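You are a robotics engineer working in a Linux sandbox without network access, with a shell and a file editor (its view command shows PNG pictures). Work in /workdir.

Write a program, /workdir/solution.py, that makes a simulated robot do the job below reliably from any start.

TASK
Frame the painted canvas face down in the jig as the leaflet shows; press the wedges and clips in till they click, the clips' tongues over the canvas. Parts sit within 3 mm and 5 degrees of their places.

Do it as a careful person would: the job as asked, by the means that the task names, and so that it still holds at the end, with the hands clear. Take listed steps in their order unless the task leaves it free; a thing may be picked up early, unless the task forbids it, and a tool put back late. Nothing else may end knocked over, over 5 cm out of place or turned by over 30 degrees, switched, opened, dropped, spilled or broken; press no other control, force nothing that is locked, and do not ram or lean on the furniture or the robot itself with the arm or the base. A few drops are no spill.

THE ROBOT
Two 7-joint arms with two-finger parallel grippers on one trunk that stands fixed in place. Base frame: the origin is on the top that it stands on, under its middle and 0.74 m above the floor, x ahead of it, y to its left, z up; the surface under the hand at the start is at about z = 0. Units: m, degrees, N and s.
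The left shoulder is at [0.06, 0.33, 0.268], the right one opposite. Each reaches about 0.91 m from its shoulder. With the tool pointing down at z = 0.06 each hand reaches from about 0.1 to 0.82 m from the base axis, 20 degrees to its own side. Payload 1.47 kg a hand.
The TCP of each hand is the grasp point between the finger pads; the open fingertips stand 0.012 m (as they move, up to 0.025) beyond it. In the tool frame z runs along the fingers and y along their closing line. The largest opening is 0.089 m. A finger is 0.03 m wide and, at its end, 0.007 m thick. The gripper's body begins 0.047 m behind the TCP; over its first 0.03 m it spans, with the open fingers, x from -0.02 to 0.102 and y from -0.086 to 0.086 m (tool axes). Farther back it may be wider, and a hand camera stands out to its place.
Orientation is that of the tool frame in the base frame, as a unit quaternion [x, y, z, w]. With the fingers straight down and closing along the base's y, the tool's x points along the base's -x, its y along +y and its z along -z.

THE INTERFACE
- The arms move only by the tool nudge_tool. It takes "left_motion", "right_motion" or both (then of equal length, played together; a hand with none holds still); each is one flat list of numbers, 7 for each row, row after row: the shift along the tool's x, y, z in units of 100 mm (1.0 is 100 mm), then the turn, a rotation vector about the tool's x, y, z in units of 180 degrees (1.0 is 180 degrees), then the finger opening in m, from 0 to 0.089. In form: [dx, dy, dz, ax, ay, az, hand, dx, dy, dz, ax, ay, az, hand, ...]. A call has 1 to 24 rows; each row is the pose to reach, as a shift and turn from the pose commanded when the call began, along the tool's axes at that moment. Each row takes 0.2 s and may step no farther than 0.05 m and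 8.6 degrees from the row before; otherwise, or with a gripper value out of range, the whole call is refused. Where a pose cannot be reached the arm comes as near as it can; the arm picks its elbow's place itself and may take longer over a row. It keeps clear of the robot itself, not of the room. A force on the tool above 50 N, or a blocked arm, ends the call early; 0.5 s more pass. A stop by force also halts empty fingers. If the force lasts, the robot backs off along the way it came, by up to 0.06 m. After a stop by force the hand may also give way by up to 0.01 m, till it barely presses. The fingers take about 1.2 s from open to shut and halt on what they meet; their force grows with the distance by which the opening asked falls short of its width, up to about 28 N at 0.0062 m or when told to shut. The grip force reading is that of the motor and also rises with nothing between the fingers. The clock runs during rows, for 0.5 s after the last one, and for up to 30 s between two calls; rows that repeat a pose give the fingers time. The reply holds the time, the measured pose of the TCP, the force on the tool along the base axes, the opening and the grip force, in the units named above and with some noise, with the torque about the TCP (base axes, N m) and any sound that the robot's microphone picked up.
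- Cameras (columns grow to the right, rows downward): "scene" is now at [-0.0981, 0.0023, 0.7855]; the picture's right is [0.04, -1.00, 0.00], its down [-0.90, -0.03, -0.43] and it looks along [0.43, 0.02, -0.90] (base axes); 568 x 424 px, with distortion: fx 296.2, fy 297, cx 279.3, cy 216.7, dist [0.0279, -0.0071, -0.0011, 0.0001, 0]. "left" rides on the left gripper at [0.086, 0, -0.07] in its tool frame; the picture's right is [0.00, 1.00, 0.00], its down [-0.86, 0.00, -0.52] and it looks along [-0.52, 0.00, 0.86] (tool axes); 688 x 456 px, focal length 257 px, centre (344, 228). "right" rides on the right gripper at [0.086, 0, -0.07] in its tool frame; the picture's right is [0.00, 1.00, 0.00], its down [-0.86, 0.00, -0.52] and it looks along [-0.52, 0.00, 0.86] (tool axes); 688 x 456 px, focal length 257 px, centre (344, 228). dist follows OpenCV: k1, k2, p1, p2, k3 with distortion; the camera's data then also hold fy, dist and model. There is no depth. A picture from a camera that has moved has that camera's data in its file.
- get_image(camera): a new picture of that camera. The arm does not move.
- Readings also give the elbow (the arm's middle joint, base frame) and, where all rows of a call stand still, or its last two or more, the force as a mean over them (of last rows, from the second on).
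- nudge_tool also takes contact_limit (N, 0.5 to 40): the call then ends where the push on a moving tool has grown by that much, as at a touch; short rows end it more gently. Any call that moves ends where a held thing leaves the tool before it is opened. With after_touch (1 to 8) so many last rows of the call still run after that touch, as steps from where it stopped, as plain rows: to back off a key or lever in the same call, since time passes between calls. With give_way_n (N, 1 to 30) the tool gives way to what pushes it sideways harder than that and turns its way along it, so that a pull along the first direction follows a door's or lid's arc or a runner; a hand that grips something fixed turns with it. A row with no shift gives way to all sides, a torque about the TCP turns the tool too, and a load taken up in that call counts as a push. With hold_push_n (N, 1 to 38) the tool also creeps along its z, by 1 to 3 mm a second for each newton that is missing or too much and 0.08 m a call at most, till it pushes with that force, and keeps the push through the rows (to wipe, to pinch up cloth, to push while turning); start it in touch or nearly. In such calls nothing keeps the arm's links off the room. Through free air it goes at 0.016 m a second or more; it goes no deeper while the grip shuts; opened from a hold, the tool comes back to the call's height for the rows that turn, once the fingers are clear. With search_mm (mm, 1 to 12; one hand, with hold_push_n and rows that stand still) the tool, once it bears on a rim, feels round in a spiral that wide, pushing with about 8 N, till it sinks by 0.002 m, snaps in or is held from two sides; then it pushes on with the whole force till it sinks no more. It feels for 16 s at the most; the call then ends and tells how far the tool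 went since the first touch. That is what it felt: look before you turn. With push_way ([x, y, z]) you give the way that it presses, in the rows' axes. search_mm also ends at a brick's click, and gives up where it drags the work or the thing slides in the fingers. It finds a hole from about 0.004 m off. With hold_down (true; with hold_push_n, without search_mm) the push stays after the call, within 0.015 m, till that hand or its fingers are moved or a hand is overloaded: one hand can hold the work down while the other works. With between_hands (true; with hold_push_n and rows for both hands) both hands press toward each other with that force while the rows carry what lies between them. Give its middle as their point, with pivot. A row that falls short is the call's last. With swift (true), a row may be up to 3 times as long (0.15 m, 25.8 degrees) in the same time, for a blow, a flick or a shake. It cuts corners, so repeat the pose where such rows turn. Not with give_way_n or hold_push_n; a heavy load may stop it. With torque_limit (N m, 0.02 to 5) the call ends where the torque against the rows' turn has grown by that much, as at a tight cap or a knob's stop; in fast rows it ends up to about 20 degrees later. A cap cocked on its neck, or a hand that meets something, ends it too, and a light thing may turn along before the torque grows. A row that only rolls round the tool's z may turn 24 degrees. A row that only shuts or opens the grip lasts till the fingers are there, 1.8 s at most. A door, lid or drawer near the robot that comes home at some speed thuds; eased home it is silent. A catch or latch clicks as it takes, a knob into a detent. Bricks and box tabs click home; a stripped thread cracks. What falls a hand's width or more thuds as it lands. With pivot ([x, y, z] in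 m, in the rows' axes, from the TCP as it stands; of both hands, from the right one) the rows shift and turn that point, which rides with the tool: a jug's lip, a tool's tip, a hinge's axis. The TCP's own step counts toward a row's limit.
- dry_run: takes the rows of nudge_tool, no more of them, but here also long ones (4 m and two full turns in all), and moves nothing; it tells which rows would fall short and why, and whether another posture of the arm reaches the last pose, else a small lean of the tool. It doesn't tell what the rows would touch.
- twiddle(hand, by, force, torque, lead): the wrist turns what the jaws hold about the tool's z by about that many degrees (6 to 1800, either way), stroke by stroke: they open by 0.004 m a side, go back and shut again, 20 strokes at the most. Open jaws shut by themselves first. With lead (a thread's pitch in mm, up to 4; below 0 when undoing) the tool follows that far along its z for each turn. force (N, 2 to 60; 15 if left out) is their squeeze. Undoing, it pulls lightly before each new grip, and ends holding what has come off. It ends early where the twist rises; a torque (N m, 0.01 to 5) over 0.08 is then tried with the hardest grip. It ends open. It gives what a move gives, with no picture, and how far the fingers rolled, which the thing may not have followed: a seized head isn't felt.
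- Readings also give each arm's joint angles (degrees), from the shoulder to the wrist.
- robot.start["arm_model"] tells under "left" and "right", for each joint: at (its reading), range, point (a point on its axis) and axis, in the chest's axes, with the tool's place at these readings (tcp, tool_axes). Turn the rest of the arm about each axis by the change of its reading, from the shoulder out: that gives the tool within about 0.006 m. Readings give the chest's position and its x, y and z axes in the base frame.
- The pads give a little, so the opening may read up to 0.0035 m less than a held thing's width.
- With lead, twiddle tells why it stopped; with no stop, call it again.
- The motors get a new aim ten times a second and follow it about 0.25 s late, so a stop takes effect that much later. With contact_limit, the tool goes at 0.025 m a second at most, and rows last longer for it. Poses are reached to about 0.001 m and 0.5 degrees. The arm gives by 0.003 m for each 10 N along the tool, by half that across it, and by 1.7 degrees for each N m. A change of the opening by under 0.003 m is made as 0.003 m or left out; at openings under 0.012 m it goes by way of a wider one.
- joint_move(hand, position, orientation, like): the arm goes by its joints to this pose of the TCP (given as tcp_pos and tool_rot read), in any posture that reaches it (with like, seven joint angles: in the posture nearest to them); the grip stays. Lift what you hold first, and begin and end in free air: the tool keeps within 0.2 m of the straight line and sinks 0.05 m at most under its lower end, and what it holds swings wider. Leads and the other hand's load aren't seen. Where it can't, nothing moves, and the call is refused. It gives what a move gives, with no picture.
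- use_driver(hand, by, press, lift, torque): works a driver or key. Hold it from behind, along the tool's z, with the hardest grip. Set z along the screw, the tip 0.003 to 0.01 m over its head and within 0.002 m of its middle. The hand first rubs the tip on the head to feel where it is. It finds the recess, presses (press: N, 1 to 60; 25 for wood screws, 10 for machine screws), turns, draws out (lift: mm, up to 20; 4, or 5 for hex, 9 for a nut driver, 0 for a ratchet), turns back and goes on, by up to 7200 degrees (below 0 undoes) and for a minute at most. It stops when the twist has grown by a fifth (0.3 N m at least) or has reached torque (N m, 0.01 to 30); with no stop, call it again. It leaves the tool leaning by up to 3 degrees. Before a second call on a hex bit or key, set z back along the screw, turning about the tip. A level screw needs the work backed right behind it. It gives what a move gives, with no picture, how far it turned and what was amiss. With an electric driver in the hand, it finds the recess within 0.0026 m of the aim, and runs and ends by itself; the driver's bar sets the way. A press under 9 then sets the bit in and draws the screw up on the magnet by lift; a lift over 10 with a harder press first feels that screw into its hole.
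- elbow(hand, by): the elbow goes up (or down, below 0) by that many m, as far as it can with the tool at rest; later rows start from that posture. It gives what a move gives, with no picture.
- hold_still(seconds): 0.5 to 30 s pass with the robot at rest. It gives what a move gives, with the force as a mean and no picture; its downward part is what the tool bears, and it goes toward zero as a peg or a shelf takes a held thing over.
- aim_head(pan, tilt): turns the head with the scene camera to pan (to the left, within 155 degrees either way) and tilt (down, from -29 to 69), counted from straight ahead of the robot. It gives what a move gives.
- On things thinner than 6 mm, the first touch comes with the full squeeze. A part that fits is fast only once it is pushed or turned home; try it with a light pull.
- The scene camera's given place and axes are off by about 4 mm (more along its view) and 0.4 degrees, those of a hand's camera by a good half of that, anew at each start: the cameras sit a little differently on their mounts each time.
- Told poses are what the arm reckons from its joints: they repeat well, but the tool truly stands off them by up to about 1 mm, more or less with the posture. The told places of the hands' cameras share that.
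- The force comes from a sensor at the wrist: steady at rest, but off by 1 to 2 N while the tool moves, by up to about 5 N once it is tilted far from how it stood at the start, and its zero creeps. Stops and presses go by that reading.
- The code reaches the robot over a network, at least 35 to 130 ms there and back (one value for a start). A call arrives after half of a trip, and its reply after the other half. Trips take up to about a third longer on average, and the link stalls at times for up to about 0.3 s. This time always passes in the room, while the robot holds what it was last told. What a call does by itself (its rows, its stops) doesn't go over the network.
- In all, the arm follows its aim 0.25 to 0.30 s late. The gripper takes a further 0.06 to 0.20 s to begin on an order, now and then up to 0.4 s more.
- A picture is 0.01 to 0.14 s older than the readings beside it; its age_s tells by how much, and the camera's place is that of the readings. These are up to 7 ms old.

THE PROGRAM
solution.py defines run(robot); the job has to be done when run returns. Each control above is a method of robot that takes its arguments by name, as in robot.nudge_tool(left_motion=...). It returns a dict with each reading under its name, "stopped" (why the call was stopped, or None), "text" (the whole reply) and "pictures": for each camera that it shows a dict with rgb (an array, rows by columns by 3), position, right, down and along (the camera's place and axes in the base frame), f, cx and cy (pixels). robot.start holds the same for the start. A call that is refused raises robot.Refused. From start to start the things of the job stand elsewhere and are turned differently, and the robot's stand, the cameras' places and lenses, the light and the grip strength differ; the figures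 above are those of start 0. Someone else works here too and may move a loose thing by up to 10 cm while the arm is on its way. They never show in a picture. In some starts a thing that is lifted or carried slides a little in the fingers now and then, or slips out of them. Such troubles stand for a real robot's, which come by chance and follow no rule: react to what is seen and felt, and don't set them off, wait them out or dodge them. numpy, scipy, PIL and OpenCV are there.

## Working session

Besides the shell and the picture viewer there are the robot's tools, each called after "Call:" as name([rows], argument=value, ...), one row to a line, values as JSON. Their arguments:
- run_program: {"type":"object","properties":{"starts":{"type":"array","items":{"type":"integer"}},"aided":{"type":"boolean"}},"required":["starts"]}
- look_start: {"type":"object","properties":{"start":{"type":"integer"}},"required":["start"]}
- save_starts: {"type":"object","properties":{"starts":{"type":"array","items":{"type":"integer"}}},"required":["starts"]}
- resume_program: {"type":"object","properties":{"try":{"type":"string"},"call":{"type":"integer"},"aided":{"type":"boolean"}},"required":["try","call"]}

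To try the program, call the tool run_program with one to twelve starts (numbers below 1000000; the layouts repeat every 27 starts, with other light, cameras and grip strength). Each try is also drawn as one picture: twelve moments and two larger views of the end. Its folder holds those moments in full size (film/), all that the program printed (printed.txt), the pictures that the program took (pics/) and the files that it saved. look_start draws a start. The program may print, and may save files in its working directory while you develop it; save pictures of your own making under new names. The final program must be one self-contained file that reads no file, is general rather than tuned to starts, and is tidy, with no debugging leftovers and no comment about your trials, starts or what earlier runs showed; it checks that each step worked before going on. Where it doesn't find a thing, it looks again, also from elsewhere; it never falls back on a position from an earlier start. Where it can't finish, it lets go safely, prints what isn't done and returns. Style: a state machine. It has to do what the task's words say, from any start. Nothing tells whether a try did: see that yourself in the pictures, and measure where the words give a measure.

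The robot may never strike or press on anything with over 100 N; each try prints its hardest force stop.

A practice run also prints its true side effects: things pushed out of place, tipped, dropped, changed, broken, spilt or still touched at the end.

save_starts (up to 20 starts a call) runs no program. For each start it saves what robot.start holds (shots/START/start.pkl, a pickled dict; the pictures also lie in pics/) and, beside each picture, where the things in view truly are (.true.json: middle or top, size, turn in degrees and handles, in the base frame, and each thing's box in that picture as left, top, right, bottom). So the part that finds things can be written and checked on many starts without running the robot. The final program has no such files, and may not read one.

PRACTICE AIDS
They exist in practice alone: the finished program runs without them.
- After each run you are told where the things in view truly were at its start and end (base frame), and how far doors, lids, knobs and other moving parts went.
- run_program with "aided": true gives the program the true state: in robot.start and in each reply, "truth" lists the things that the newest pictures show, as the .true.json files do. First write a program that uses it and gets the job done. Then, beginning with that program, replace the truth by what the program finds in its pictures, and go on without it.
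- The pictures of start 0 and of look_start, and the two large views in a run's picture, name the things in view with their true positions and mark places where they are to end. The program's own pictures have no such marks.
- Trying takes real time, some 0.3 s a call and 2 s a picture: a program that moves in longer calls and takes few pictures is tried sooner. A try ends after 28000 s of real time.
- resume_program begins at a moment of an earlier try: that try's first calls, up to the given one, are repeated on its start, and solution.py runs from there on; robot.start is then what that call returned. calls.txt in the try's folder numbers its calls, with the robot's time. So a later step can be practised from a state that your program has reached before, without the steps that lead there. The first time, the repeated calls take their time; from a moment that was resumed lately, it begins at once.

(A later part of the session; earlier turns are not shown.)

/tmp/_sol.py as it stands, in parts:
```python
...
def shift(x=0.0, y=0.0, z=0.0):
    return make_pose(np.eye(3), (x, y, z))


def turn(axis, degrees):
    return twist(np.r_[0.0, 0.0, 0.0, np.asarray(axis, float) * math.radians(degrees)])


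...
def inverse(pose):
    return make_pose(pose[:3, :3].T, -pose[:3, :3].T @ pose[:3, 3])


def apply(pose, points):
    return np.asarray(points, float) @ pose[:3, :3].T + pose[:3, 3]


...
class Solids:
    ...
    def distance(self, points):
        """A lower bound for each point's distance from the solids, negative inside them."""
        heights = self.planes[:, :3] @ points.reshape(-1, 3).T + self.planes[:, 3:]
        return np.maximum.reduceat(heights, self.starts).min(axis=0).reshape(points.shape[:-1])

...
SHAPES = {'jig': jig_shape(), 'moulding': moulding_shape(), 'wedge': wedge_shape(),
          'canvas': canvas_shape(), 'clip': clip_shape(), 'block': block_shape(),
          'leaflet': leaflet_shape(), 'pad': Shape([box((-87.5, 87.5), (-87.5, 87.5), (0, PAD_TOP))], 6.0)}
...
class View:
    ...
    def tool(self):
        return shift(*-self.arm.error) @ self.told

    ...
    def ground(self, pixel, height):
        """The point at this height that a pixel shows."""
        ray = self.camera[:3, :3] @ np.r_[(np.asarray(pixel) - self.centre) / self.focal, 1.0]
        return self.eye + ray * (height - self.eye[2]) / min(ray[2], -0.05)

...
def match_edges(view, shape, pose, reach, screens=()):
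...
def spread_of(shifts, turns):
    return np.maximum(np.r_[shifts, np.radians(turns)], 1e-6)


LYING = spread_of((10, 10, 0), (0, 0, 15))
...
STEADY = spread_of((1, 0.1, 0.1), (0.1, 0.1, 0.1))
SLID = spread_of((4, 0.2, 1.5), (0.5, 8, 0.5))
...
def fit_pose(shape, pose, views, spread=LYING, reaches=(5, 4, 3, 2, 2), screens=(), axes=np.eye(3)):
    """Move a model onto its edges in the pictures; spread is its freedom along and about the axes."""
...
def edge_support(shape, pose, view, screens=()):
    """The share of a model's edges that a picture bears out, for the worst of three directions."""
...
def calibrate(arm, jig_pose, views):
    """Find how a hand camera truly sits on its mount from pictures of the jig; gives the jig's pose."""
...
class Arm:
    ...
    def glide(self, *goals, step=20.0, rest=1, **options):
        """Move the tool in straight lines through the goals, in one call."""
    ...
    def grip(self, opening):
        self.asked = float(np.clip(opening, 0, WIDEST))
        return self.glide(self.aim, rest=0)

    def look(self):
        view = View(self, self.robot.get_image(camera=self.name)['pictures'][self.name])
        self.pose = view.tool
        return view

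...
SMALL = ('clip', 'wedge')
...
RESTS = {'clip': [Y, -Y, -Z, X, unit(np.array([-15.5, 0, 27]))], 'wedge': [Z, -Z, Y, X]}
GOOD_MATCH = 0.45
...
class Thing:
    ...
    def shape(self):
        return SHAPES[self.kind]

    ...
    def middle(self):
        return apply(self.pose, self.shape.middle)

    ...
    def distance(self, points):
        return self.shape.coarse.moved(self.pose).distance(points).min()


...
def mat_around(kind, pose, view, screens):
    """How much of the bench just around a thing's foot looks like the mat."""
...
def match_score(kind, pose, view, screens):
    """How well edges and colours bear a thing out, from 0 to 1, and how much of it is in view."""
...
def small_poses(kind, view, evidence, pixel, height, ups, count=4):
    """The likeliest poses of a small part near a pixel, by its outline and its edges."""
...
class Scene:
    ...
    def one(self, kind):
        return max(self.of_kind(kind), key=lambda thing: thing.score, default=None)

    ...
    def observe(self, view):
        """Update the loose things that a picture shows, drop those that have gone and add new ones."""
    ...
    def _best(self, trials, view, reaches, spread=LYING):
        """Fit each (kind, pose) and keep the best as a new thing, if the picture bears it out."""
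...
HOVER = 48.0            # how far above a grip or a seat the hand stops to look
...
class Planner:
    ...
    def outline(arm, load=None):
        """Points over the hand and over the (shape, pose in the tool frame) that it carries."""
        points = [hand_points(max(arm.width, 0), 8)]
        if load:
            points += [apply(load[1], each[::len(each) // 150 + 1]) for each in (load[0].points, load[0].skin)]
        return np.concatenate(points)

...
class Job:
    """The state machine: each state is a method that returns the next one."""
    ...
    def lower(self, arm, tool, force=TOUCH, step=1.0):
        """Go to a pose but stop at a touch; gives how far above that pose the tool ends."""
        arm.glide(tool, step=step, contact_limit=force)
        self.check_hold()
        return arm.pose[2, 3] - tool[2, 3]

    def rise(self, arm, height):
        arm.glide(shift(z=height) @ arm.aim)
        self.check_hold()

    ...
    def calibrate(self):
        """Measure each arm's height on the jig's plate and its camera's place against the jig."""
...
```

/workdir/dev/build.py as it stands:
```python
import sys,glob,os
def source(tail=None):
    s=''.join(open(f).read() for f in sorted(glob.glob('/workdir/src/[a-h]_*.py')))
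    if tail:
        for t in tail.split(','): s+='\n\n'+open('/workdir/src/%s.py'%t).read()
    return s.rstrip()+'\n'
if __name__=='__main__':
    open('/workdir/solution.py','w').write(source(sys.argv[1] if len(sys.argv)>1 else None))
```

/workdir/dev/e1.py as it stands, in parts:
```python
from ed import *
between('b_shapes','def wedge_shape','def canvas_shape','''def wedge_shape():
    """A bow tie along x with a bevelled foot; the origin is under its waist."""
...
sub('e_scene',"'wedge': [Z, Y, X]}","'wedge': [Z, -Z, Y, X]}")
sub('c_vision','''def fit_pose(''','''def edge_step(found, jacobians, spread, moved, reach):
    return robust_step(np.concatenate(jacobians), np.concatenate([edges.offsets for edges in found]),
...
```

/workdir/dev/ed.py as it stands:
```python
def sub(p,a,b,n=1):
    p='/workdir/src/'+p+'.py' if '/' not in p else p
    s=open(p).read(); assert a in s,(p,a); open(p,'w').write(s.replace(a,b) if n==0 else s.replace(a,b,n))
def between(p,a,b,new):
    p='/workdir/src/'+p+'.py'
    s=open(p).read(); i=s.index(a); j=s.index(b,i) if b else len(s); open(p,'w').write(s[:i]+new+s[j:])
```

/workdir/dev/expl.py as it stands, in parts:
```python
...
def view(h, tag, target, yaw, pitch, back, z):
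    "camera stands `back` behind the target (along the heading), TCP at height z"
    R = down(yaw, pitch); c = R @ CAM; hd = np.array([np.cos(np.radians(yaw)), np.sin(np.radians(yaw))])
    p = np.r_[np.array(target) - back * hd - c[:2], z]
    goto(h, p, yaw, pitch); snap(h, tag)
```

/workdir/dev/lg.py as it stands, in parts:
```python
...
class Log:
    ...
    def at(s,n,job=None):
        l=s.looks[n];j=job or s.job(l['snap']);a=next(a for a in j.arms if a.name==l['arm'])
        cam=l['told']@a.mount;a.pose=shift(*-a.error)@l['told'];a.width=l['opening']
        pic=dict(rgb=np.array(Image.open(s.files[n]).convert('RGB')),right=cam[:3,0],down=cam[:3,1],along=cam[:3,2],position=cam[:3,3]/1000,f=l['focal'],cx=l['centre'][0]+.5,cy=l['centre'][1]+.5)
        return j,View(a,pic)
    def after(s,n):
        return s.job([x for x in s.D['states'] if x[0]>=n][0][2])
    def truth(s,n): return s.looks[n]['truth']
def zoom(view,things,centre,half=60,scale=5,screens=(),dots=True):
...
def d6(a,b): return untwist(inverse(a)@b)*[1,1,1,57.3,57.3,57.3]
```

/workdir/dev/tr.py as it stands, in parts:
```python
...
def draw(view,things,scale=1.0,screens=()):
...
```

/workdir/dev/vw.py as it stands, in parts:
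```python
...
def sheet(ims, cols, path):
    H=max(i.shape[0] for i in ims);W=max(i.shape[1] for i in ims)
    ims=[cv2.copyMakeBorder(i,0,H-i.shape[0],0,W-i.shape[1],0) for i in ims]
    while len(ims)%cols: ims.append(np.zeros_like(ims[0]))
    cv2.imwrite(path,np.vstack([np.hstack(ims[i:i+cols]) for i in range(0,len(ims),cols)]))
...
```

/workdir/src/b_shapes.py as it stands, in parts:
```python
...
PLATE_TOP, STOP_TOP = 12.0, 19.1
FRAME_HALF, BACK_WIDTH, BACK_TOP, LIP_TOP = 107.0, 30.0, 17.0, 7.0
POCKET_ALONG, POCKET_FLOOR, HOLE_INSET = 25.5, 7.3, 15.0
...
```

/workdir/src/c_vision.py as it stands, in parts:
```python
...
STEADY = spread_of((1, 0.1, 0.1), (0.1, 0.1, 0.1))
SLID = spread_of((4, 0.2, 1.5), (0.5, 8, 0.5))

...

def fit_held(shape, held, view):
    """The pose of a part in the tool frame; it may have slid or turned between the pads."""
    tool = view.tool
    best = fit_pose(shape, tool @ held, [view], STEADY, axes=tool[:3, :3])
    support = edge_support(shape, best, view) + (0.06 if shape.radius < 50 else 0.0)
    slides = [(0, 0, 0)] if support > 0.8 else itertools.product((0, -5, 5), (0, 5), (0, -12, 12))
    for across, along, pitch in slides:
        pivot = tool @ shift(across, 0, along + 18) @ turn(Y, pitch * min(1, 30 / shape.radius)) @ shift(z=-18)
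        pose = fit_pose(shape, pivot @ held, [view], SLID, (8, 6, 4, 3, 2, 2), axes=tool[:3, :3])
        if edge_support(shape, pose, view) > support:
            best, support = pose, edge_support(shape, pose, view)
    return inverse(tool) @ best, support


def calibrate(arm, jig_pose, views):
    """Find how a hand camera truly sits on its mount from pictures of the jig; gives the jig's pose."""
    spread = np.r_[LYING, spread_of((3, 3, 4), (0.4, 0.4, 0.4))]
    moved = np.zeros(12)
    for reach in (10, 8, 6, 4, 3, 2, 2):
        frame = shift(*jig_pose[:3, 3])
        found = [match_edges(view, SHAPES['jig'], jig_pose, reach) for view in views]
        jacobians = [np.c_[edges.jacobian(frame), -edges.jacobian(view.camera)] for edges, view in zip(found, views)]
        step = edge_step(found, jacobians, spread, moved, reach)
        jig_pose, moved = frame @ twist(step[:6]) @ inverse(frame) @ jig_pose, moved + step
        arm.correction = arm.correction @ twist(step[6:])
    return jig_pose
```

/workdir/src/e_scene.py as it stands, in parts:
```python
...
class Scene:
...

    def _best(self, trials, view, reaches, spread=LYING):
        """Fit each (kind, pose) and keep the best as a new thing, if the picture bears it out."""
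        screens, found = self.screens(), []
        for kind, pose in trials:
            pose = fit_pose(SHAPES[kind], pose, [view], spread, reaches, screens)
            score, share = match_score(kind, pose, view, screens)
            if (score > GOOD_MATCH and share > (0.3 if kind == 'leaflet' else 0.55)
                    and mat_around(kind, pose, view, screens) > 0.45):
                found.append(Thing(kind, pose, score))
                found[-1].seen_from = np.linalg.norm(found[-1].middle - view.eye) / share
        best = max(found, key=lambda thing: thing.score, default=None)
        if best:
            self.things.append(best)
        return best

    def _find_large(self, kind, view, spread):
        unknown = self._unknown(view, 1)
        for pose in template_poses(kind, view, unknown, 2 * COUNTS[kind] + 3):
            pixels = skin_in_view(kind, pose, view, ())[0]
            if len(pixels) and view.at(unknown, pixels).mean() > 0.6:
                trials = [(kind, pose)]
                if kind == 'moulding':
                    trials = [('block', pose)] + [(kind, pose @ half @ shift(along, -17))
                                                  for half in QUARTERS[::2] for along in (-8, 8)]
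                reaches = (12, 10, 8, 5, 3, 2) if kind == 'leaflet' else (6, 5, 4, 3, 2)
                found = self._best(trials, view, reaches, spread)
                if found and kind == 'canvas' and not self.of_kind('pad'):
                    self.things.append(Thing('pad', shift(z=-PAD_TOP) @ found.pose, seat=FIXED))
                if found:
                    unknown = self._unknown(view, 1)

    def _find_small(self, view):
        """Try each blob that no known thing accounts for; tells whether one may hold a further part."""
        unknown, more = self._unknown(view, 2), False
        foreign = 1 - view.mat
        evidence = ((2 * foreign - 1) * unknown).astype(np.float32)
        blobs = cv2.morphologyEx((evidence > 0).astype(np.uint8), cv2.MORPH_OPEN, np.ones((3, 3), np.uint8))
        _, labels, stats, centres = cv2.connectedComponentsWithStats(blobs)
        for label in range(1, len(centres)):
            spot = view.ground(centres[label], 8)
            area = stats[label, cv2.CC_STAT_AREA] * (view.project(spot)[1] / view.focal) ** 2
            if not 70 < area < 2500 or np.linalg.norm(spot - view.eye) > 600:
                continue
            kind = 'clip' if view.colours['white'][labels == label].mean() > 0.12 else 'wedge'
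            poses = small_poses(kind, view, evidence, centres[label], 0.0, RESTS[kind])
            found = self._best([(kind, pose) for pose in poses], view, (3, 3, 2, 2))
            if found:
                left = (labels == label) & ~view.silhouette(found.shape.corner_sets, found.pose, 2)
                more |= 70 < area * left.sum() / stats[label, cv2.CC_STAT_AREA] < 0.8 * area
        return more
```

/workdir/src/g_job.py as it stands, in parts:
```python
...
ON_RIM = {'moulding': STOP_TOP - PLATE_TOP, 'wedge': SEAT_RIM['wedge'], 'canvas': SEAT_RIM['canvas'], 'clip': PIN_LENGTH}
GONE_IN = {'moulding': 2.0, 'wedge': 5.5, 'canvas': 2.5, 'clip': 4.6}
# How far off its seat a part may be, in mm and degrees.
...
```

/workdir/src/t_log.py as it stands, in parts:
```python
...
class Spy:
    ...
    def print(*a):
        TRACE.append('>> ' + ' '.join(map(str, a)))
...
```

View /workdir/pics/m1.png

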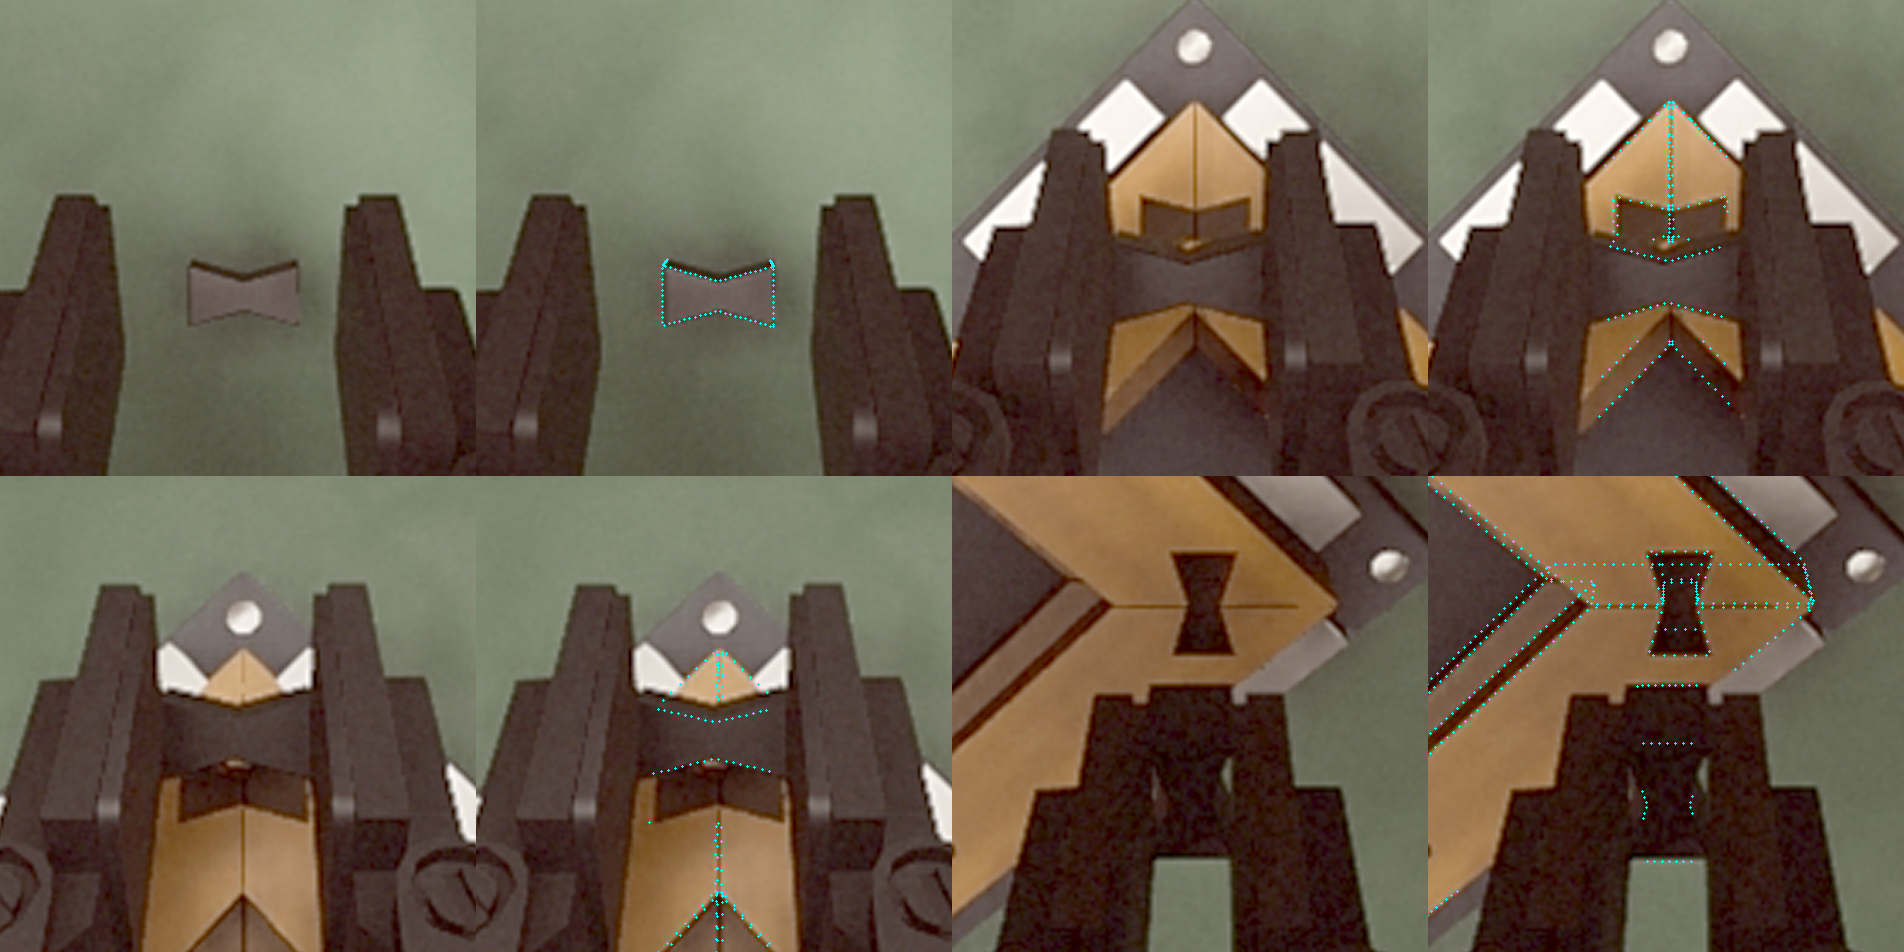

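```bash
cd /workdir/dev; cat > t13.py <<'EOF'
from lg import *
L=Log('014')
def mean_support(shape,pose,view):
    e=match_edges(view,shape,pose,3)
    s=np.minimum(4*e.weights,1)*np.exp(-(e.offsets/1.2)**2);w=np.where(e.outline,1,.3)
    return (s@w)/(w.sum()+1e-6),len(s)
for n,l in L.looks.items():
    if l['state']=='approach':
        j,v=L.at(n);k=L.after(n);t=k.move.thing
        if t.kind!='wedge': continue
        e=match_edges(v,t.shape,t.pose,2);loc=apply(inverse(t.pose),e.points);g=e.gains@t.pose[:3,:3]
        out=[]
        for name,sel,ax in (('end',(abs(loc[:,0])>10.8)&(loc[:,2]>14.9),0),('side',(abs(loc[:,0])<10.5)&(abs(loc[:,0])>1)&(loc[:,2]>14.9),1)):
            for s in (-1,1):
                q=sel&(loc[:,ax]*s>0)&(e.weights>.2)
                out.append('%s %.2f(%d,%.1f)'%(name,np.median(e.offsets[q]/g[q,ax])*s if q.any() else 9,q.sum(),e.outline[q].mean() if q.any() else 0))
        print(n,out)
    if l['state']=='sight':
        j,v=L.at(n);t=j.move.thing;tool=v.tool;P=tool@j.held
        a=fit_pose(t.shape,P,[v],STEADY,axes=tool[:3,:3]);b=fit_pose(t.shape,P,[v],SLID,(8,6,4,3,2,2),axes=tool[:3,:3])
        f=lambda p:(apply(inverse(tool),apply(p,t.shape.middle)-apply(P,t.shape.middle)+tool[:3,3]).round(1),d6(P,p)[3:].round(1),np.round(mean_support(t.shape,p,v),2))
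        print(n,t.kind,*f(a),'|',*f(b))
EOF
python3 t13.py 2>&1 | cut -c1-170
```

```text
58 moulding [ 0.  -0.1  0.2] [-0.  0.  0.] [  0.81 258.  ] | [ 0.  -0.1  0.7] [-0.6  0.   0. ] [  0.87 258.  ]
74 moulding [ 0.  -0.   0.2] [-0.  -0.1  0.1] [  0.69 257.  ] | [ 0.  -0.1  1.2] [-0.7  0.1  0.1] [  0.87 259.  ]
92 moulding [-0.6  0.2  0.1] [-0.  -0.2 -0. ] [  0.8 271. ] | [-0.6  0.3  0.1] [-0.4 -0.3  0. ] [  0.81 271.  ]
110 moulding [-1.3 -0.1 -0.2] [-0.  0.  0.] [  0.82 253.  ] | [-1.3  0.  -0.7] [-0.4 -0.2  0. ] [  0.85 259.  ]
120 ['end 0.13(11,0.0)', 'end -0.00(11,1.0)', 'side 0.31(20,0.5)', 'side 0.18(20,0.5)']
127 wedge [0.4 0.  0. ] [-0. -0.  0.] [ 0.76 31.  ] | [-0.9  0.   1.8] [-0.  -1.1 -0. ] [ 0.91 34.  ]
148 ['end -0.49(11,0.0)', 'end 0.01(11,1.0)', 'side 0.05(20,0.5)', 'side -0.18(20,0.5)']
154 wedge [-0.  0.  0.] [-0.  0. -0.] [ 0.87 30.  ] | [-0.5  0.1  0.6] [-0.1  1.4 -0. ] [ 0.93 30.  ]
174 ['end -0.27(11,0.0)', 'end -0.11(11,1.0)', 'side 0.33(20,0.5)', 'side 0.07(20,0.5)']
180 wedge [ 0.2 -0.   0. ] [0. 0. 0.] [ 0.72 31.  ] | [-0.4 -0.   0.8] [ 0.  6. -0.] [ 0.85 33.  ]
199 ['end 0.02(11,1.0)', 'end 0.00(10,1.0)', 'side -0.43(20,1.0)', 'side -0.17(20,0.0)']
207 wedge [0.1 0.  0. ] [0. 0. 0.] [ 0.65 80.  ] | [-1.5  0.   1.7] [1.8 0.1 0.2] [ 0.69 83.  ]
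214 wedge [2.9 0.  0. ] [-0. -0.  0.] [ 0.5 80. ] | [ 3.3 -0.   0.5] [ 5.3 -0.   0. ] [ 0.61 78.  ]
230 wedge [ 0. -0. -0.] [ 0.  0. -0.] [ 0.67 83.  ] | [ 2.1 -0.1 -1.7] [ 1.7  0.  -0.1] [ 0.65 82.  ]
246 wedge [ 0.1 -0.  -0. ] [ 0.  0. -0.] [ 0.47 82.  ] | [ 1.4 -0.1 -0.5] [ 4.5 -0.  -0. ] [ 0.57 82.  ]
```

```bash
cd /workdir/dev; cat > e2.py <<'EOF'
from ed import *
between('c_vision','def fit_held','def calibrate(arm','''def mean_support(shape, pose, view, screens=()):
    """The share of a model's edges that a picture bears out closely."""
    edges = match_edges(view, shape, pose, 3, screens)
    counts = np.where(edges.outline, 1.0, 0.3)
    return (np.minimum(4 * edges.weights, 1) * np.exp(-(edges.offsets / 1.2) ** 2)) @ counts / (counts.sum() + 1)


def fit_held(shape, held, view):
    """The pose of a part in the tool frame; it counts as slid or turned only on clear evidence."""
    tool, small = view.tool, shape.radius < 50
    best = fit_pose(shape, tool @ held, [view], STEADY if small else SWUNG, axes=tool[:3, :3])
    support = mean_support(shape, best, view)
    pitches = (0, -8, 8, -16, 16) if small else (0, -5, 5, -10, 10)
    for across, along, pitch in itertools.product((0, -5, 5), (0, 5), pitches) if support < 0.75 else ():
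        slid = tool @ shift(across, 0, along + 18) @ turn(Y, pitch) @ shift(z=-18) @ held
        pose = fit_pose(shape, slid, [view], SLID if small else SWUNG, (8, 6, 4, 3, 2, 2), axes=tool[:3, :3])
        rival = mean_support(shape, pose, view) - 0.1 - 0.1 * small * (pitch != 0)
        if rival > support:
            best, support = pose, rival
    return inverse(tool) @ best, support


''')
sub('c_vision','SLID = spread_of((4, 0.2, 1.5), (0.5, 8, 0.5))','SLID = spread_of((4, 0.1, 1.5), (0.1, 0.3, 0.1))\nSWUNG = spread_of((4, 0.2, 1.5), (1, 5, 0.5))')
sub('b_shapes','107.0, 30.0, 17.0, 7.0','107.0, 30.0, 17.25, 7.0')
sub('g_job',"'wedge': 5.5, 'canvas'","'wedge': 6.2, 'canvas'")
EOF
python3 e2.py; echo "RESUME=('014_start1',195,'choose')" > ../src/t_x.py; python3 build.py t_log,t_x
```

```text
(no output)
```

Call:
resume_program(try="014_start1", call=195, aided=true)

```text
start 1: the program ran to its end; ended at 358 s after 7 calls; force stops 0; side effects: none; picture: runs/015_start1/film.png
truly, at the start (base frame, m): frame molding middle [0.212, 0.088, 0.009], turned 0.0 degrees; frame molding middle [0.409, 0.188, 0.009], turned 179.0 degrees; frame molding middle [0.276, -0.286, 0.009], turned 3.0 degrees; frame molding middle [0.346, -0.353, 0.009], turned 0.0 degrees; painted canvas middle [0.24, -0.494, 0.013], turned -83.0 degrees; corner wedge middle [0.192, 0.263, 0.008], turned 98.0 degrees; canvas clip middle [0.336, 0.426, 0.008], turned 147.0 degrees; corner wedge middle [0.378, 0.133, 0.008], turned -77.0 degrees; canvas clip middle [0.347, 0.252, 0.008], turned 7.0 degrees; corner wedge middle [0.385, 0.06, 0.008], turned -54.0 degrees; canvas clip middle [0.562, 0.207, 0.008], turned 125.0 degrees; corner wedge middle [0.514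, 0.249, 0.008], turned 14.0 degrees; canvas clip middle [0.268, 0.259, 0.008], turned 9.0 degrees; clip block middle [0.35, 0.32, 0.007], turned -90.0 degrees; framing leaflet middle [0.618, -0.095, 0.133], turned -90.0 degrees
truly, at the end (base frame, m): frame molding middle [0.306, -0.188, 0.021], turned 0.0 degrees; frame molding middle [0.306, -0.011, 0.021], turned 180.0 degrees; frame molding middle [0.217, -0.1, 0.021], turned -90.0 degrees; frame molding middle [0.394, -0.1, 0.021], turned 90.0 degrees; painted canvas middle [0.24, -0.494, 0.013], turned -83.0 degrees; corner wedge middle [0.192, 0.263, 0.008], turned 98.0 degrees; canvas clip middle [0.336, 0.426, 0.008], turned 147.0 degrees; corner wedge middle [0.217, -0.189, 0.027], turned -90.0 degrees; canvas clip middle [0.347, 0.252, 0.008], turned 7.0 degrees; corner wedge middle [0.394, -0.011, 0.027], turned -90.0 degrees; canvas clip middle [0.562, 0.207, 0.008], turned 125.0 degrees; corner wedge middle [0.395, -0.189, 0.027], turned 0.0 degrees; canvas clip middle [0.268, 0.259, 0.008], turned 9.0 degrees; clip block middle [0.35, 0.32, 0.007], turned -90.0 degrees; felt pad middle [0.24, -0.494, 0.002], turned -83.0 degrees; blue watercolor pan middle [0.335, 0.908, 0.008], turned -84.0 degrees

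calls 202 looks 2 cpu 6 troubles 0
```

```bash
cd /workdir; cat runs/015*/trace.txt | cut -c1-140; cd dev; python3 - <<'EOF'
from lg import *
L=Log('015');n=max(L.looks);j,v=L.at(n);k=L.after(n)
print([(t.kind,t.middle.round(),round(t.score,2)) for t in k.scene.things if t.kind in SMALL and t.loose],[(t.kind,t.middle.round()) for t in k.scene.lost])
cv2.imwrite('/workdir/pics/m1.png',draw(v,j.scene.things,1.5))
EOF
```

```text
== choose @195 cpu0
== approach @195 cpu1 wedge [194. 262.   7.]->('wedge', 2) left w22 cost9.0
196 t348 nudge l  p[ 217.1 -189.9  108.6] F[-0.2  0.1 -0.1] w30.8  
197 t350 joint l  p[250.2  48.7 103.3] F[-0.2  0.2 -0.4] w30.8  
198 t353 joint l  p[196.7 265.5  83.8] F[-0.5  0.4 -0.6] w30.8  
199 look left
== choose @199 cpu1
== approach @199 cpu2 wedge [379. 554.   6.]->[300.  80.] left w22 cost8.1
200 t355 nudge l  p[196.7 265.4  83.7] F[-0.7  0.5 -0.4] w30.8  
201 t358 joint l  p[382.1 539.5  78.2] F[-0.4 -0.8  0.3] w30.8  
202 look left
== choose @202 cpu2
== search @202 cpu6
[('clip', array([269., 258.,   8.]), np.float64(0.81)), ('clip', array([338., 426.,   8.]), np.float64(0.74)), ('wedge', array([ 428., -221.,   11.]), np.float64(0.57)), ('clip', array([349., 252.,   8.]), np.float64(0.59)), ('clip', array([562., 208.,   8.]), np.float64(0.82)), ('wedge', array([192., 263.,   7.]), np.float64(0.48))] [('wedge', array([  0., -68.,   7.])), ('wedge', array([387.,  60.,   6.])), ('wedge', array([379., 554.,   6.]))]
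```

View /workdir/pics/m1.png

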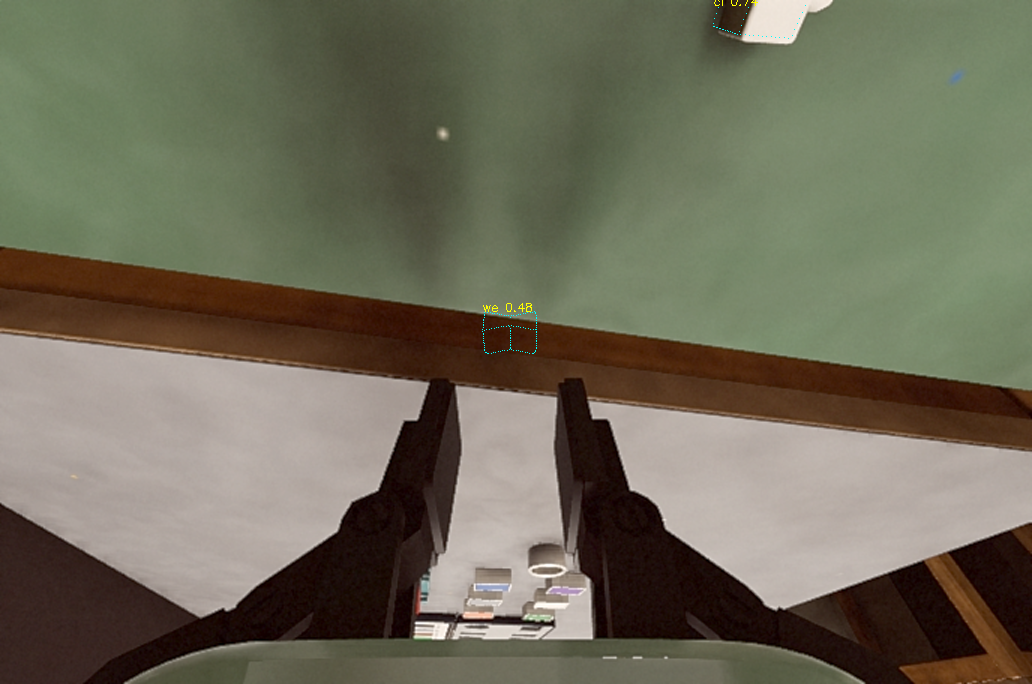

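```bash
cd /workdir/dev; cat > e3.py <<'EOF'
from ed import *
between('e_scene','    def _best(','    def _find_large','''    def _best(self, trials, view, reaches, spread=LYING):
        """Fit each (kind, pose) and keep the best as a new thing, if the picture bears it out."""
        screens, found = self.screens(), []
        for kind, pose in trials:
            shape = SHAPES[kind]
            pose = fit_pose(shape, pose, [view], spread, reaches, screens)
            score, share = match_score(kind, pose, view, screens)
            if (score > GOOD_MATCH and share > (0.3 if kind == 'leaflet' else 0.55)
                    and mat_around(kind, pose, view, screens) > 0.45
                    and (kind not in SMALL or screens[0].distance(apply(pose, shape.points[::5])).min() > -2.5)):
                found.append(Thing(kind, pose, score))
                found[-1].seen_from = np.linalg.norm(found[-1].middle - view.eye) / share
        best = max(found, key=lambda thing: thing.score - 0.15 * (thing.kind == 'wedge' and thing.pose[2, 2] < 0.9),
                   default=None)
        if best:
            self.things.append(best)
        return best

''')
sub('e_scene',"poses = small_poses(kind, view, evidence, centres[label], 0.0, RESTS[kind])","""ups = [up for up in RESTS[kind] if kind == 'clip' or up[2] > -0.9]
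            poses = small_poses(kind, view, evidence, centres[label], 0.0, ups)""")
EOF
python3 e3.py; python3 - <<'EOF'
from lg import *
for r in ('014','015'):
    L=Log(r);j,v=L.at(199);t=j.move.thing;j.scene.observe(v);print(t.pose[2,:3],t.score,mean_support(t.shape,t.pose,v),edge_support(t.shape,t.pose,v),match_score('wedge',t.pose,v,()))
EOF
python3 build.py t_log,t_x
```

```text
[0. 0. 1.] 0.48385277119973996 0.6008105367976644 0.48571428043450565 (np.float64(0.48385277119973996), np.float64(1.0))
[-0.  0.  1.] 0.46256872104407754 0.5982534474283852 0.46891111146022957 (np.float64(0.46256872104407754), np.float64(1.0))
```

Call:
resume_program(try="014_start1", call=195, aided=true)

```text
start 1: the program ran to its end; ended at 411 s after 36 calls; force stops 0; side effects: fr canvas is still touched; picture: runs/016_start1/film.png
truly, at the start (base frame, m): frame molding middle [0.212, 0.088, 0.009], turned 0.0 degrees; frame molding middle [0.409, 0.188, 0.009], turned 179.0 degrees; frame molding middle [0.276, -0.286, 0.009], turned 3.0 degrees; frame molding middle [0.346, -0.353, 0.009], turned 0.0 degrees; painted canvas middle [0.24, -0.494, 0.013], turned -83.0 degrees; corner wedge middle [0.192, 0.263, 0.008], turned 98.0 degrees; canvas clip middle [0.336, 0.426, 0.008], turned 147.0 degrees; corner wedge middle [0.378, 0.133, 0.008], turned -77.0 degrees; canvas clip middle [0.347, 0.252, 0.008], turned 7.0 degrees; corner wedge middle [0.385, 0.06, 0.008], turned -54.0 degrees; canvas clip middle [0.562, 0.207, 0.008], turned 125.0 degrees; corner wedge middle [0.514, 0.249, 0.008], turned 14.0 degrees; canvas clip middle [0.268, 0.259, 0.008], turned 9.0 degrees; clip block middle [0.35, 0.32, 0.007], turned -90.0 degrees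; framing leaflet middle [0.618, -0.095, 0.133], turned -90.0 degrees
truly, at the end (base frame, m): frame molding middle [0.306, -0.189, 0.021], turned 0.0 degrees; frame molding middle [0.306, -0.012, 0.021], turned -180.0 degrees; frame molding middle [0.217, -0.101, 0.021], turned -90.0 degrees; frame molding middle [0.394, -0.1, 0.021], turned 90.0 degrees; painted canvas middle [0.24, -0.493, 0.012], turned -83.0 degrees; corner wedge middle [0.217, -0.011, 0.027], turned 0.0 degrees; canvas clip middle [0.336, 0.426, 0.008], turned 147.0 degrees; corner wedge middle [0.217, -0.19, 0.027], turned -91.0 degrees; canvas clip middle [0.347, 0.252, 0.008], turned 7.0 degrees; corner wedge middle [0.394, -0.011, 0.027], turned -90.0 degrees; canvas clip middle [0.562, 0.207, 0.008], turned 125.0 degrees; canvas clip middle [0.268, 0.259, 0.008], turned 9.0 degrees; felt pad middle [0.24, -0.494, 0.002], turned -83.0 degrees; clip block middle [0.35, 0.32, 0.007], turned -90.0 degrees
Trouble: the canvas is not in the fingers
calls 231 looks 5 cpu 3 troubles 1
```

```bash
cd /workdir; grep -E '^>>|== approach' runs/016*/trace.txt | cut -c1-140; tail -8 runs/016*/trace.txt | cut -c1-140; cd dev; python3 - <<'EOF'
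from lg import *
L=Log('016');n=max(L.looks);j,v=L.at(n);k=L.after(n)
im=draw(v,k.scene.things,1.3)
L=Log('014');j,v=L.at(199);t=j.move.thing;j.scene.observe(v)
z=zoom(v,[t],t.middle,25,im.shape[0]/50)
cv2.imwrite('/workdir/pics/m1.png',np.hstack([im,z[:im.shape[0]]]))
EOF
```

```text
== approach @195 cpu1 wedge [194. 262.   7.]->('wedge', 2) left w22 cost9.0
>> held wedge [-0.02  0.14  0.09  0.02 -0.   -0.  ] 0.64 err [ 0.09 -0.11  1.14]
>> feel 0.8 [ 0.2 -1.9  1.2]
>> gap wedge ('wedge', 2) 0 4.1 4.9 [ 0.3 -1.7  0.9]
>> check wedge [ 0.2   0.99  2.57  0.   -0.    0.58] [0.59 1.  ]
>> touch 0.5
>> 24.0 -1.1 [-3.8  7.5 21.9] 1
>> check wedge [-2.05  3.08  5.82  0.    0.    0.42] [0.63 0.92]
== approach @223 cpu2 canvas [ 241. -494.   12.]->('canvas', 0) right w34 cost0.3
>> Trouble: the canvas is not in the fingers
226 t402 joint l  p[299.4 620.  331.2] F[-0.2 -0.4 -0.4] w40.0  
227 t406 joint r  p[ 247.5 -552.4   87.9] F[ 0.5  0.2 -1. ] w42.8  
228 look right
== grasp @228 cpu3
229 t407 nudge r  p[ 248.  -553.    73.2] F[ 0.2  0.3 -1. ] w42.8  
230 t410 nudge r cont=3.0 p[ 247.3 -552.6   40.1] F[ 0.6  0.  -1.1] w42.8  
231 t411 nudge r  p[ 247.4 -552.7   40.6] F[0.5 0.3 0.2] w26.3  
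>> Trouble: the canvas is not in the fingers
```

View /workdir/pics/m1.png

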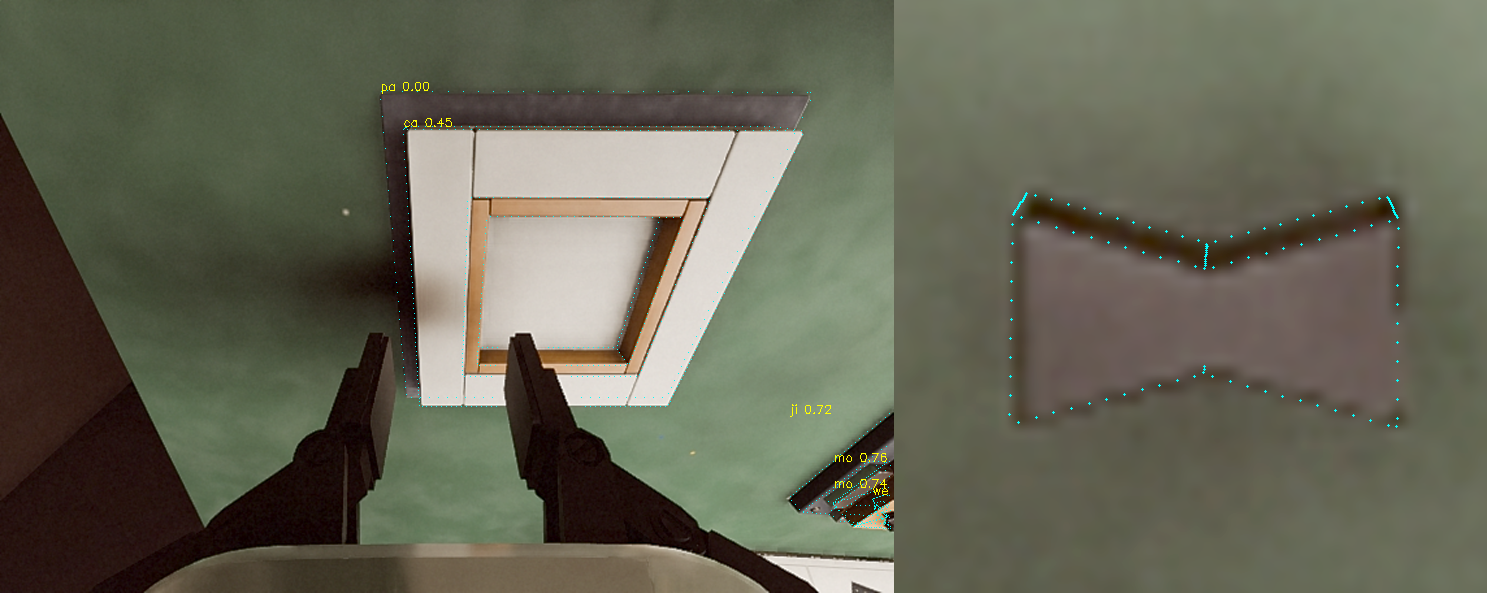

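```bash
cd /workdir/dev; python3 - <<'EOF'
from lg import *
L=Log('016');n=max(L.looks);j,v=L.at(n);k=L.after(n);t=k.scene.one('canvas')
print([x for x in L.truth(n) if 'canvas' in x['name'] and 'clip' not in x['name']], t.pose[:3,3])
c=t.middle
ims=[zoom(v,[t],v.ground(p,15),45,5.5,dots=d) for p in ((520,170),(480,275),(350,285)) for d in (0,1)]
sheet(ims[::2]+ims[1::2],3,'/workdir/pics/m1.png')
print(match_score('canvas',t.pose,v,()),edge_support(t.shape,t.pose,v),mean_support(t.shape,t.pose,v))
EOF
tail -3 ../runs/016*/calls.txt | cut -c1-400
```

```text
[{'name': 'painted canvas', 'centre': [0.24, -0.494, 0.013], 'size': [0.152, 0.152, 0.017], 'yaw': -83.0, 'tilt': 180, 'foot_top_z': [0.004, 0.021]}] [ 240.64 -495.06    4.  ]
(np.float64(0.4544123063749337), np.float64(0.9230769230769231)) 0.4556265707218979 0.5670306463669783
229 406.9 s nudge_tool
230 409.9 s nudge_tool
231 411.4 s nudge_tool
```

View /workdir/pics/m1.png

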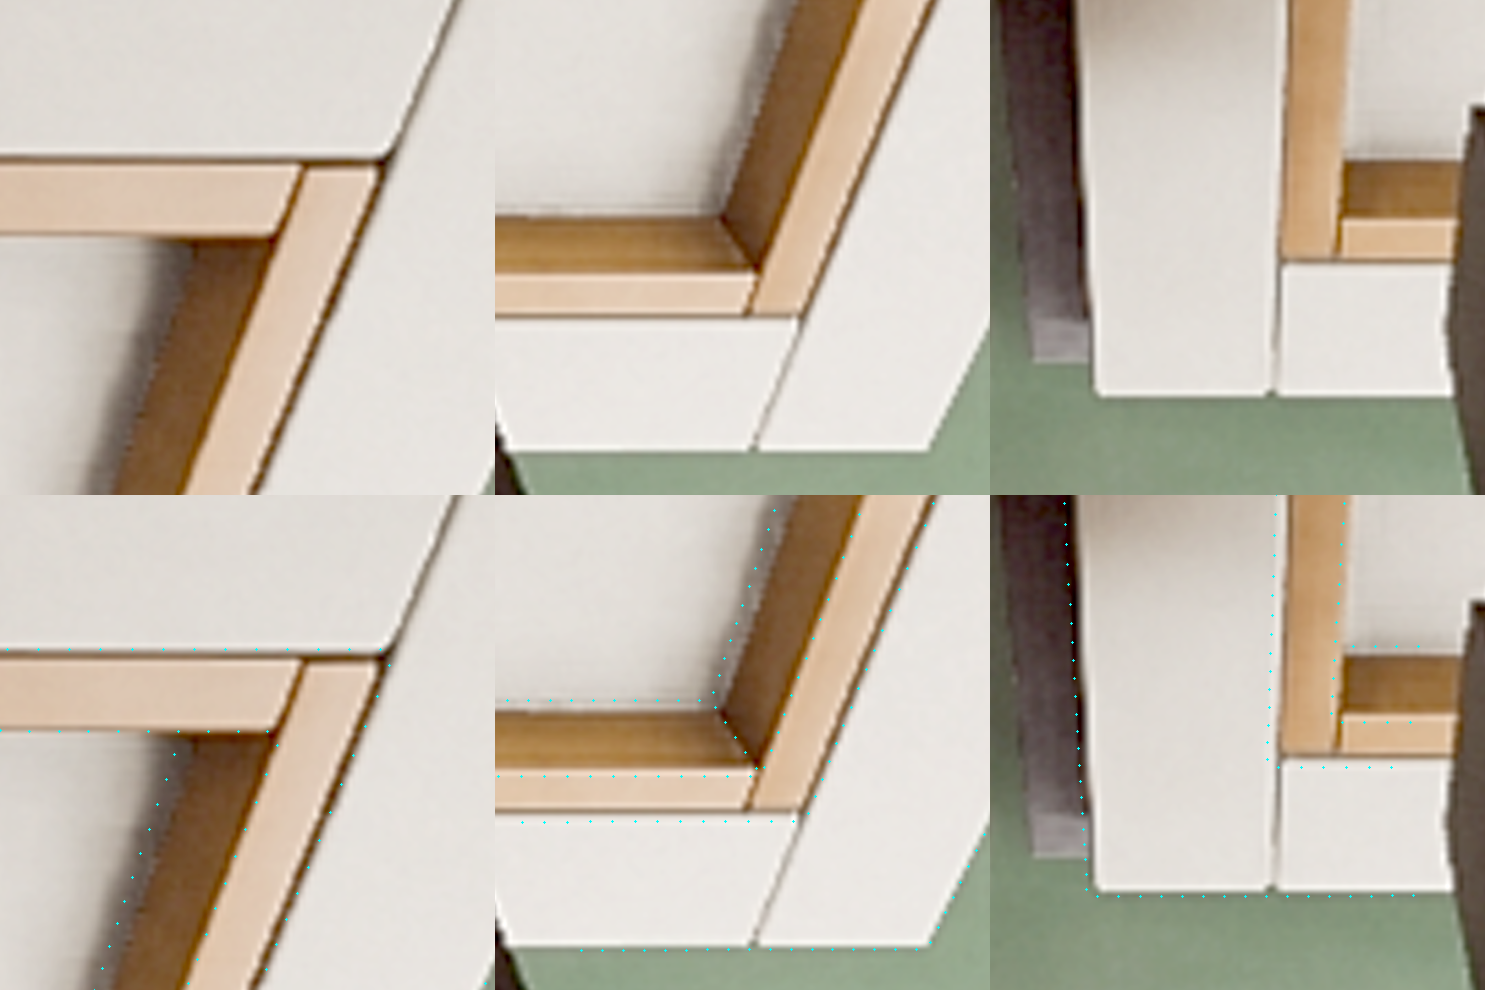

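```bash
cd /workdir/dev; cat > ../src/t_x.py <<'EOF'
RESUME=('016_start1',228,'grasp')
def grasp(self):
    move = self.move
    arm, thing, tool = move.arm, move.thing, move.thing.pose @ move.grip.pose
    arm.glide(shift(z=HOVER - 15) @ tool)
    self.lower(arm, tool, step=3.0)
    arm.look()
    arm.grip(0); print(arm.reply['text'][:900])
    arm.glide(arm.aim, rest=5); print(arm.width, arm.reply['right_gripper_force'])
    arm.look()
    self.rise(arm, 40); print(arm.width, arm.force)
    arm.look()
    self.held = inverse(move.grip.pose)
Job.grasp = grasp
EOF
python3 build.py t_log,t_x; head -3 ../runs/016*/calls.txt
```

```text
1 1.4 s nudge_tool
2 3.5 s nudge_tool
3 4.7 s nudge_tool
```

Call:
resume_program(try="016_start1", call=228, aided=true)

```text
start 1: the program ran to its end; ended at 415 s after 8 calls; force stops 0; side effects: fr canvas is still touched; picture: runs/017_start1/film.png
truly, at the start (base frame, m): frame molding middle [0.212, 0.088, 0.009], turned 0.0 degrees; frame molding middle [0.409, 0.188, 0.009], turned 179.0 degrees; frame molding middle [0.276, -0.286, 0.009], turned 3.0 degrees; frame molding middle [0.346, -0.353, 0.009], turned 0.0 degrees; painted canvas middle [0.24, -0.494, 0.013], turned -83.0 degrees; corner wedge middle [0.192, 0.263, 0.008], turned 98.0 degrees; canvas clip middle [0.336, 0.426, 0.008], turned 147.0 degrees; corner wedge middle [0.378, 0.133, 0.008], turned -77.0 degrees; canvas clip middle [0.347, 0.252, 0.008], turned 7.0 degrees; corner wedge middle [0.385, 0.06, 0.008], turned -54.0 degrees; canvas clip middle [0.562, 0.207, 0.008], turned 125.0 degrees; corner wedge middle [0.514, 0.249, 0.008], turned 14.0 degrees; canvas clip middle [0.268, 0.259, 0.008], turned 9.0 degrees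; clip block middle [0.35, 0.32, 0.007], turned -90.0 degrees; framing leaflet middle [0.618, -0.095, 0.133], turned -90.0 degrees
truly, at the end (base frame, m): frame molding middle [0.306, -0.189, 0.021], turned 0.0 degrees; frame molding middle [0.306, -0.012, 0.021], turned -180.0 degrees; frame molding middle [0.217, -0.101, 0.021], turned -90.0 degrees; frame molding middle [0.394, -0.1, 0.021], turned 90.0 degrees; painted canvas middle [0.239, -0.494, 0.052], turned -83.0 degrees; corner wedge middle [0.217, -0.011, 0.027], turned 0.0 degrees; canvas clip middle [0.336, 0.426, 0.008], turned 147.0 degrees; corner wedge middle [0.217, -0.19, 0.027], turned -91.0 degrees; canvas clip middle [0.347, 0.252, 0.008], turned 7.0 degrees; canvas clip middle [0.562, 0.207, 0.008], turned 125.0 degrees; canvas clip middle [0.268, 0.259, 0.008], turned 9.0 degrees; felt pad middle [0.24, -0.494, 0.002], turned -83.0 degrees; clip block middle [0.35, 0.32, 0.007], turned -90.0 degrees

calls 236 looks 3 cpu 0 troubles 0
```

```bash
cd /workdir/dev; grep -v -E 'joint angles|elbow|left_|chest|head' ../runs/017*/trace.txt | cut -c1-140; python3 - <<'EOF'
from lg import *
L=Log('017');ims=[]
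for n in L.looks:
    j,v=L.at(n);ims.append(zoom(v,[],apply(v.tool,(0,0,15)),130,2,dots=False))
sheet(ims,3,'/workdir/pics/m1.png')
print(j.arms[0].error)
EOF
```

```text
== grasp @228 cpu0
229 t407 nudge r  p[ 248.  -552.7   72.5] F[ 0.2  0.2 -1. ] w42.8  
230 t410 nudge r cont=3.0 p[ 247.8 -552.8   39.3] F[ 0.5  0.3 -0.9] w42.8  
231 look right
232 t411 nudge r  p[ 247.9 -552.8   39.7] F[0.2 0.5 0.2] w26.0  
>> t: 411.4
right_tcp_pos: [0.2479, -0.5528, 0.0397]
right_tool_rot: [-0.062, 0.998, 0.0, -0.002]
right_ft_force: [0.2, 0.5, 0.2]
right_mean force: [0.36, 0.4, -0.49]
right_ft_torque: [-0.02, 0.06, -0.03]
right_grip_width: 0.026
right_gripper_force: 28.2
right joints allow a turn about the tool's z of: [60.0, -340.0]
233 t413 nudge r  p[ 247.9 -552.8   39.8] F[0.5 0.2 0.5] w22.4  
>> 22.4 28.2
234 look right
235 t415 nudge r  p[ 247.8 -553.2   80. ] F[ 0.4  0.2 -1.7] w22.4  
>> 22.4 [ 0.4  0.2 -1.7]
236 look right
[-0.31  0.85 -0.12]
```

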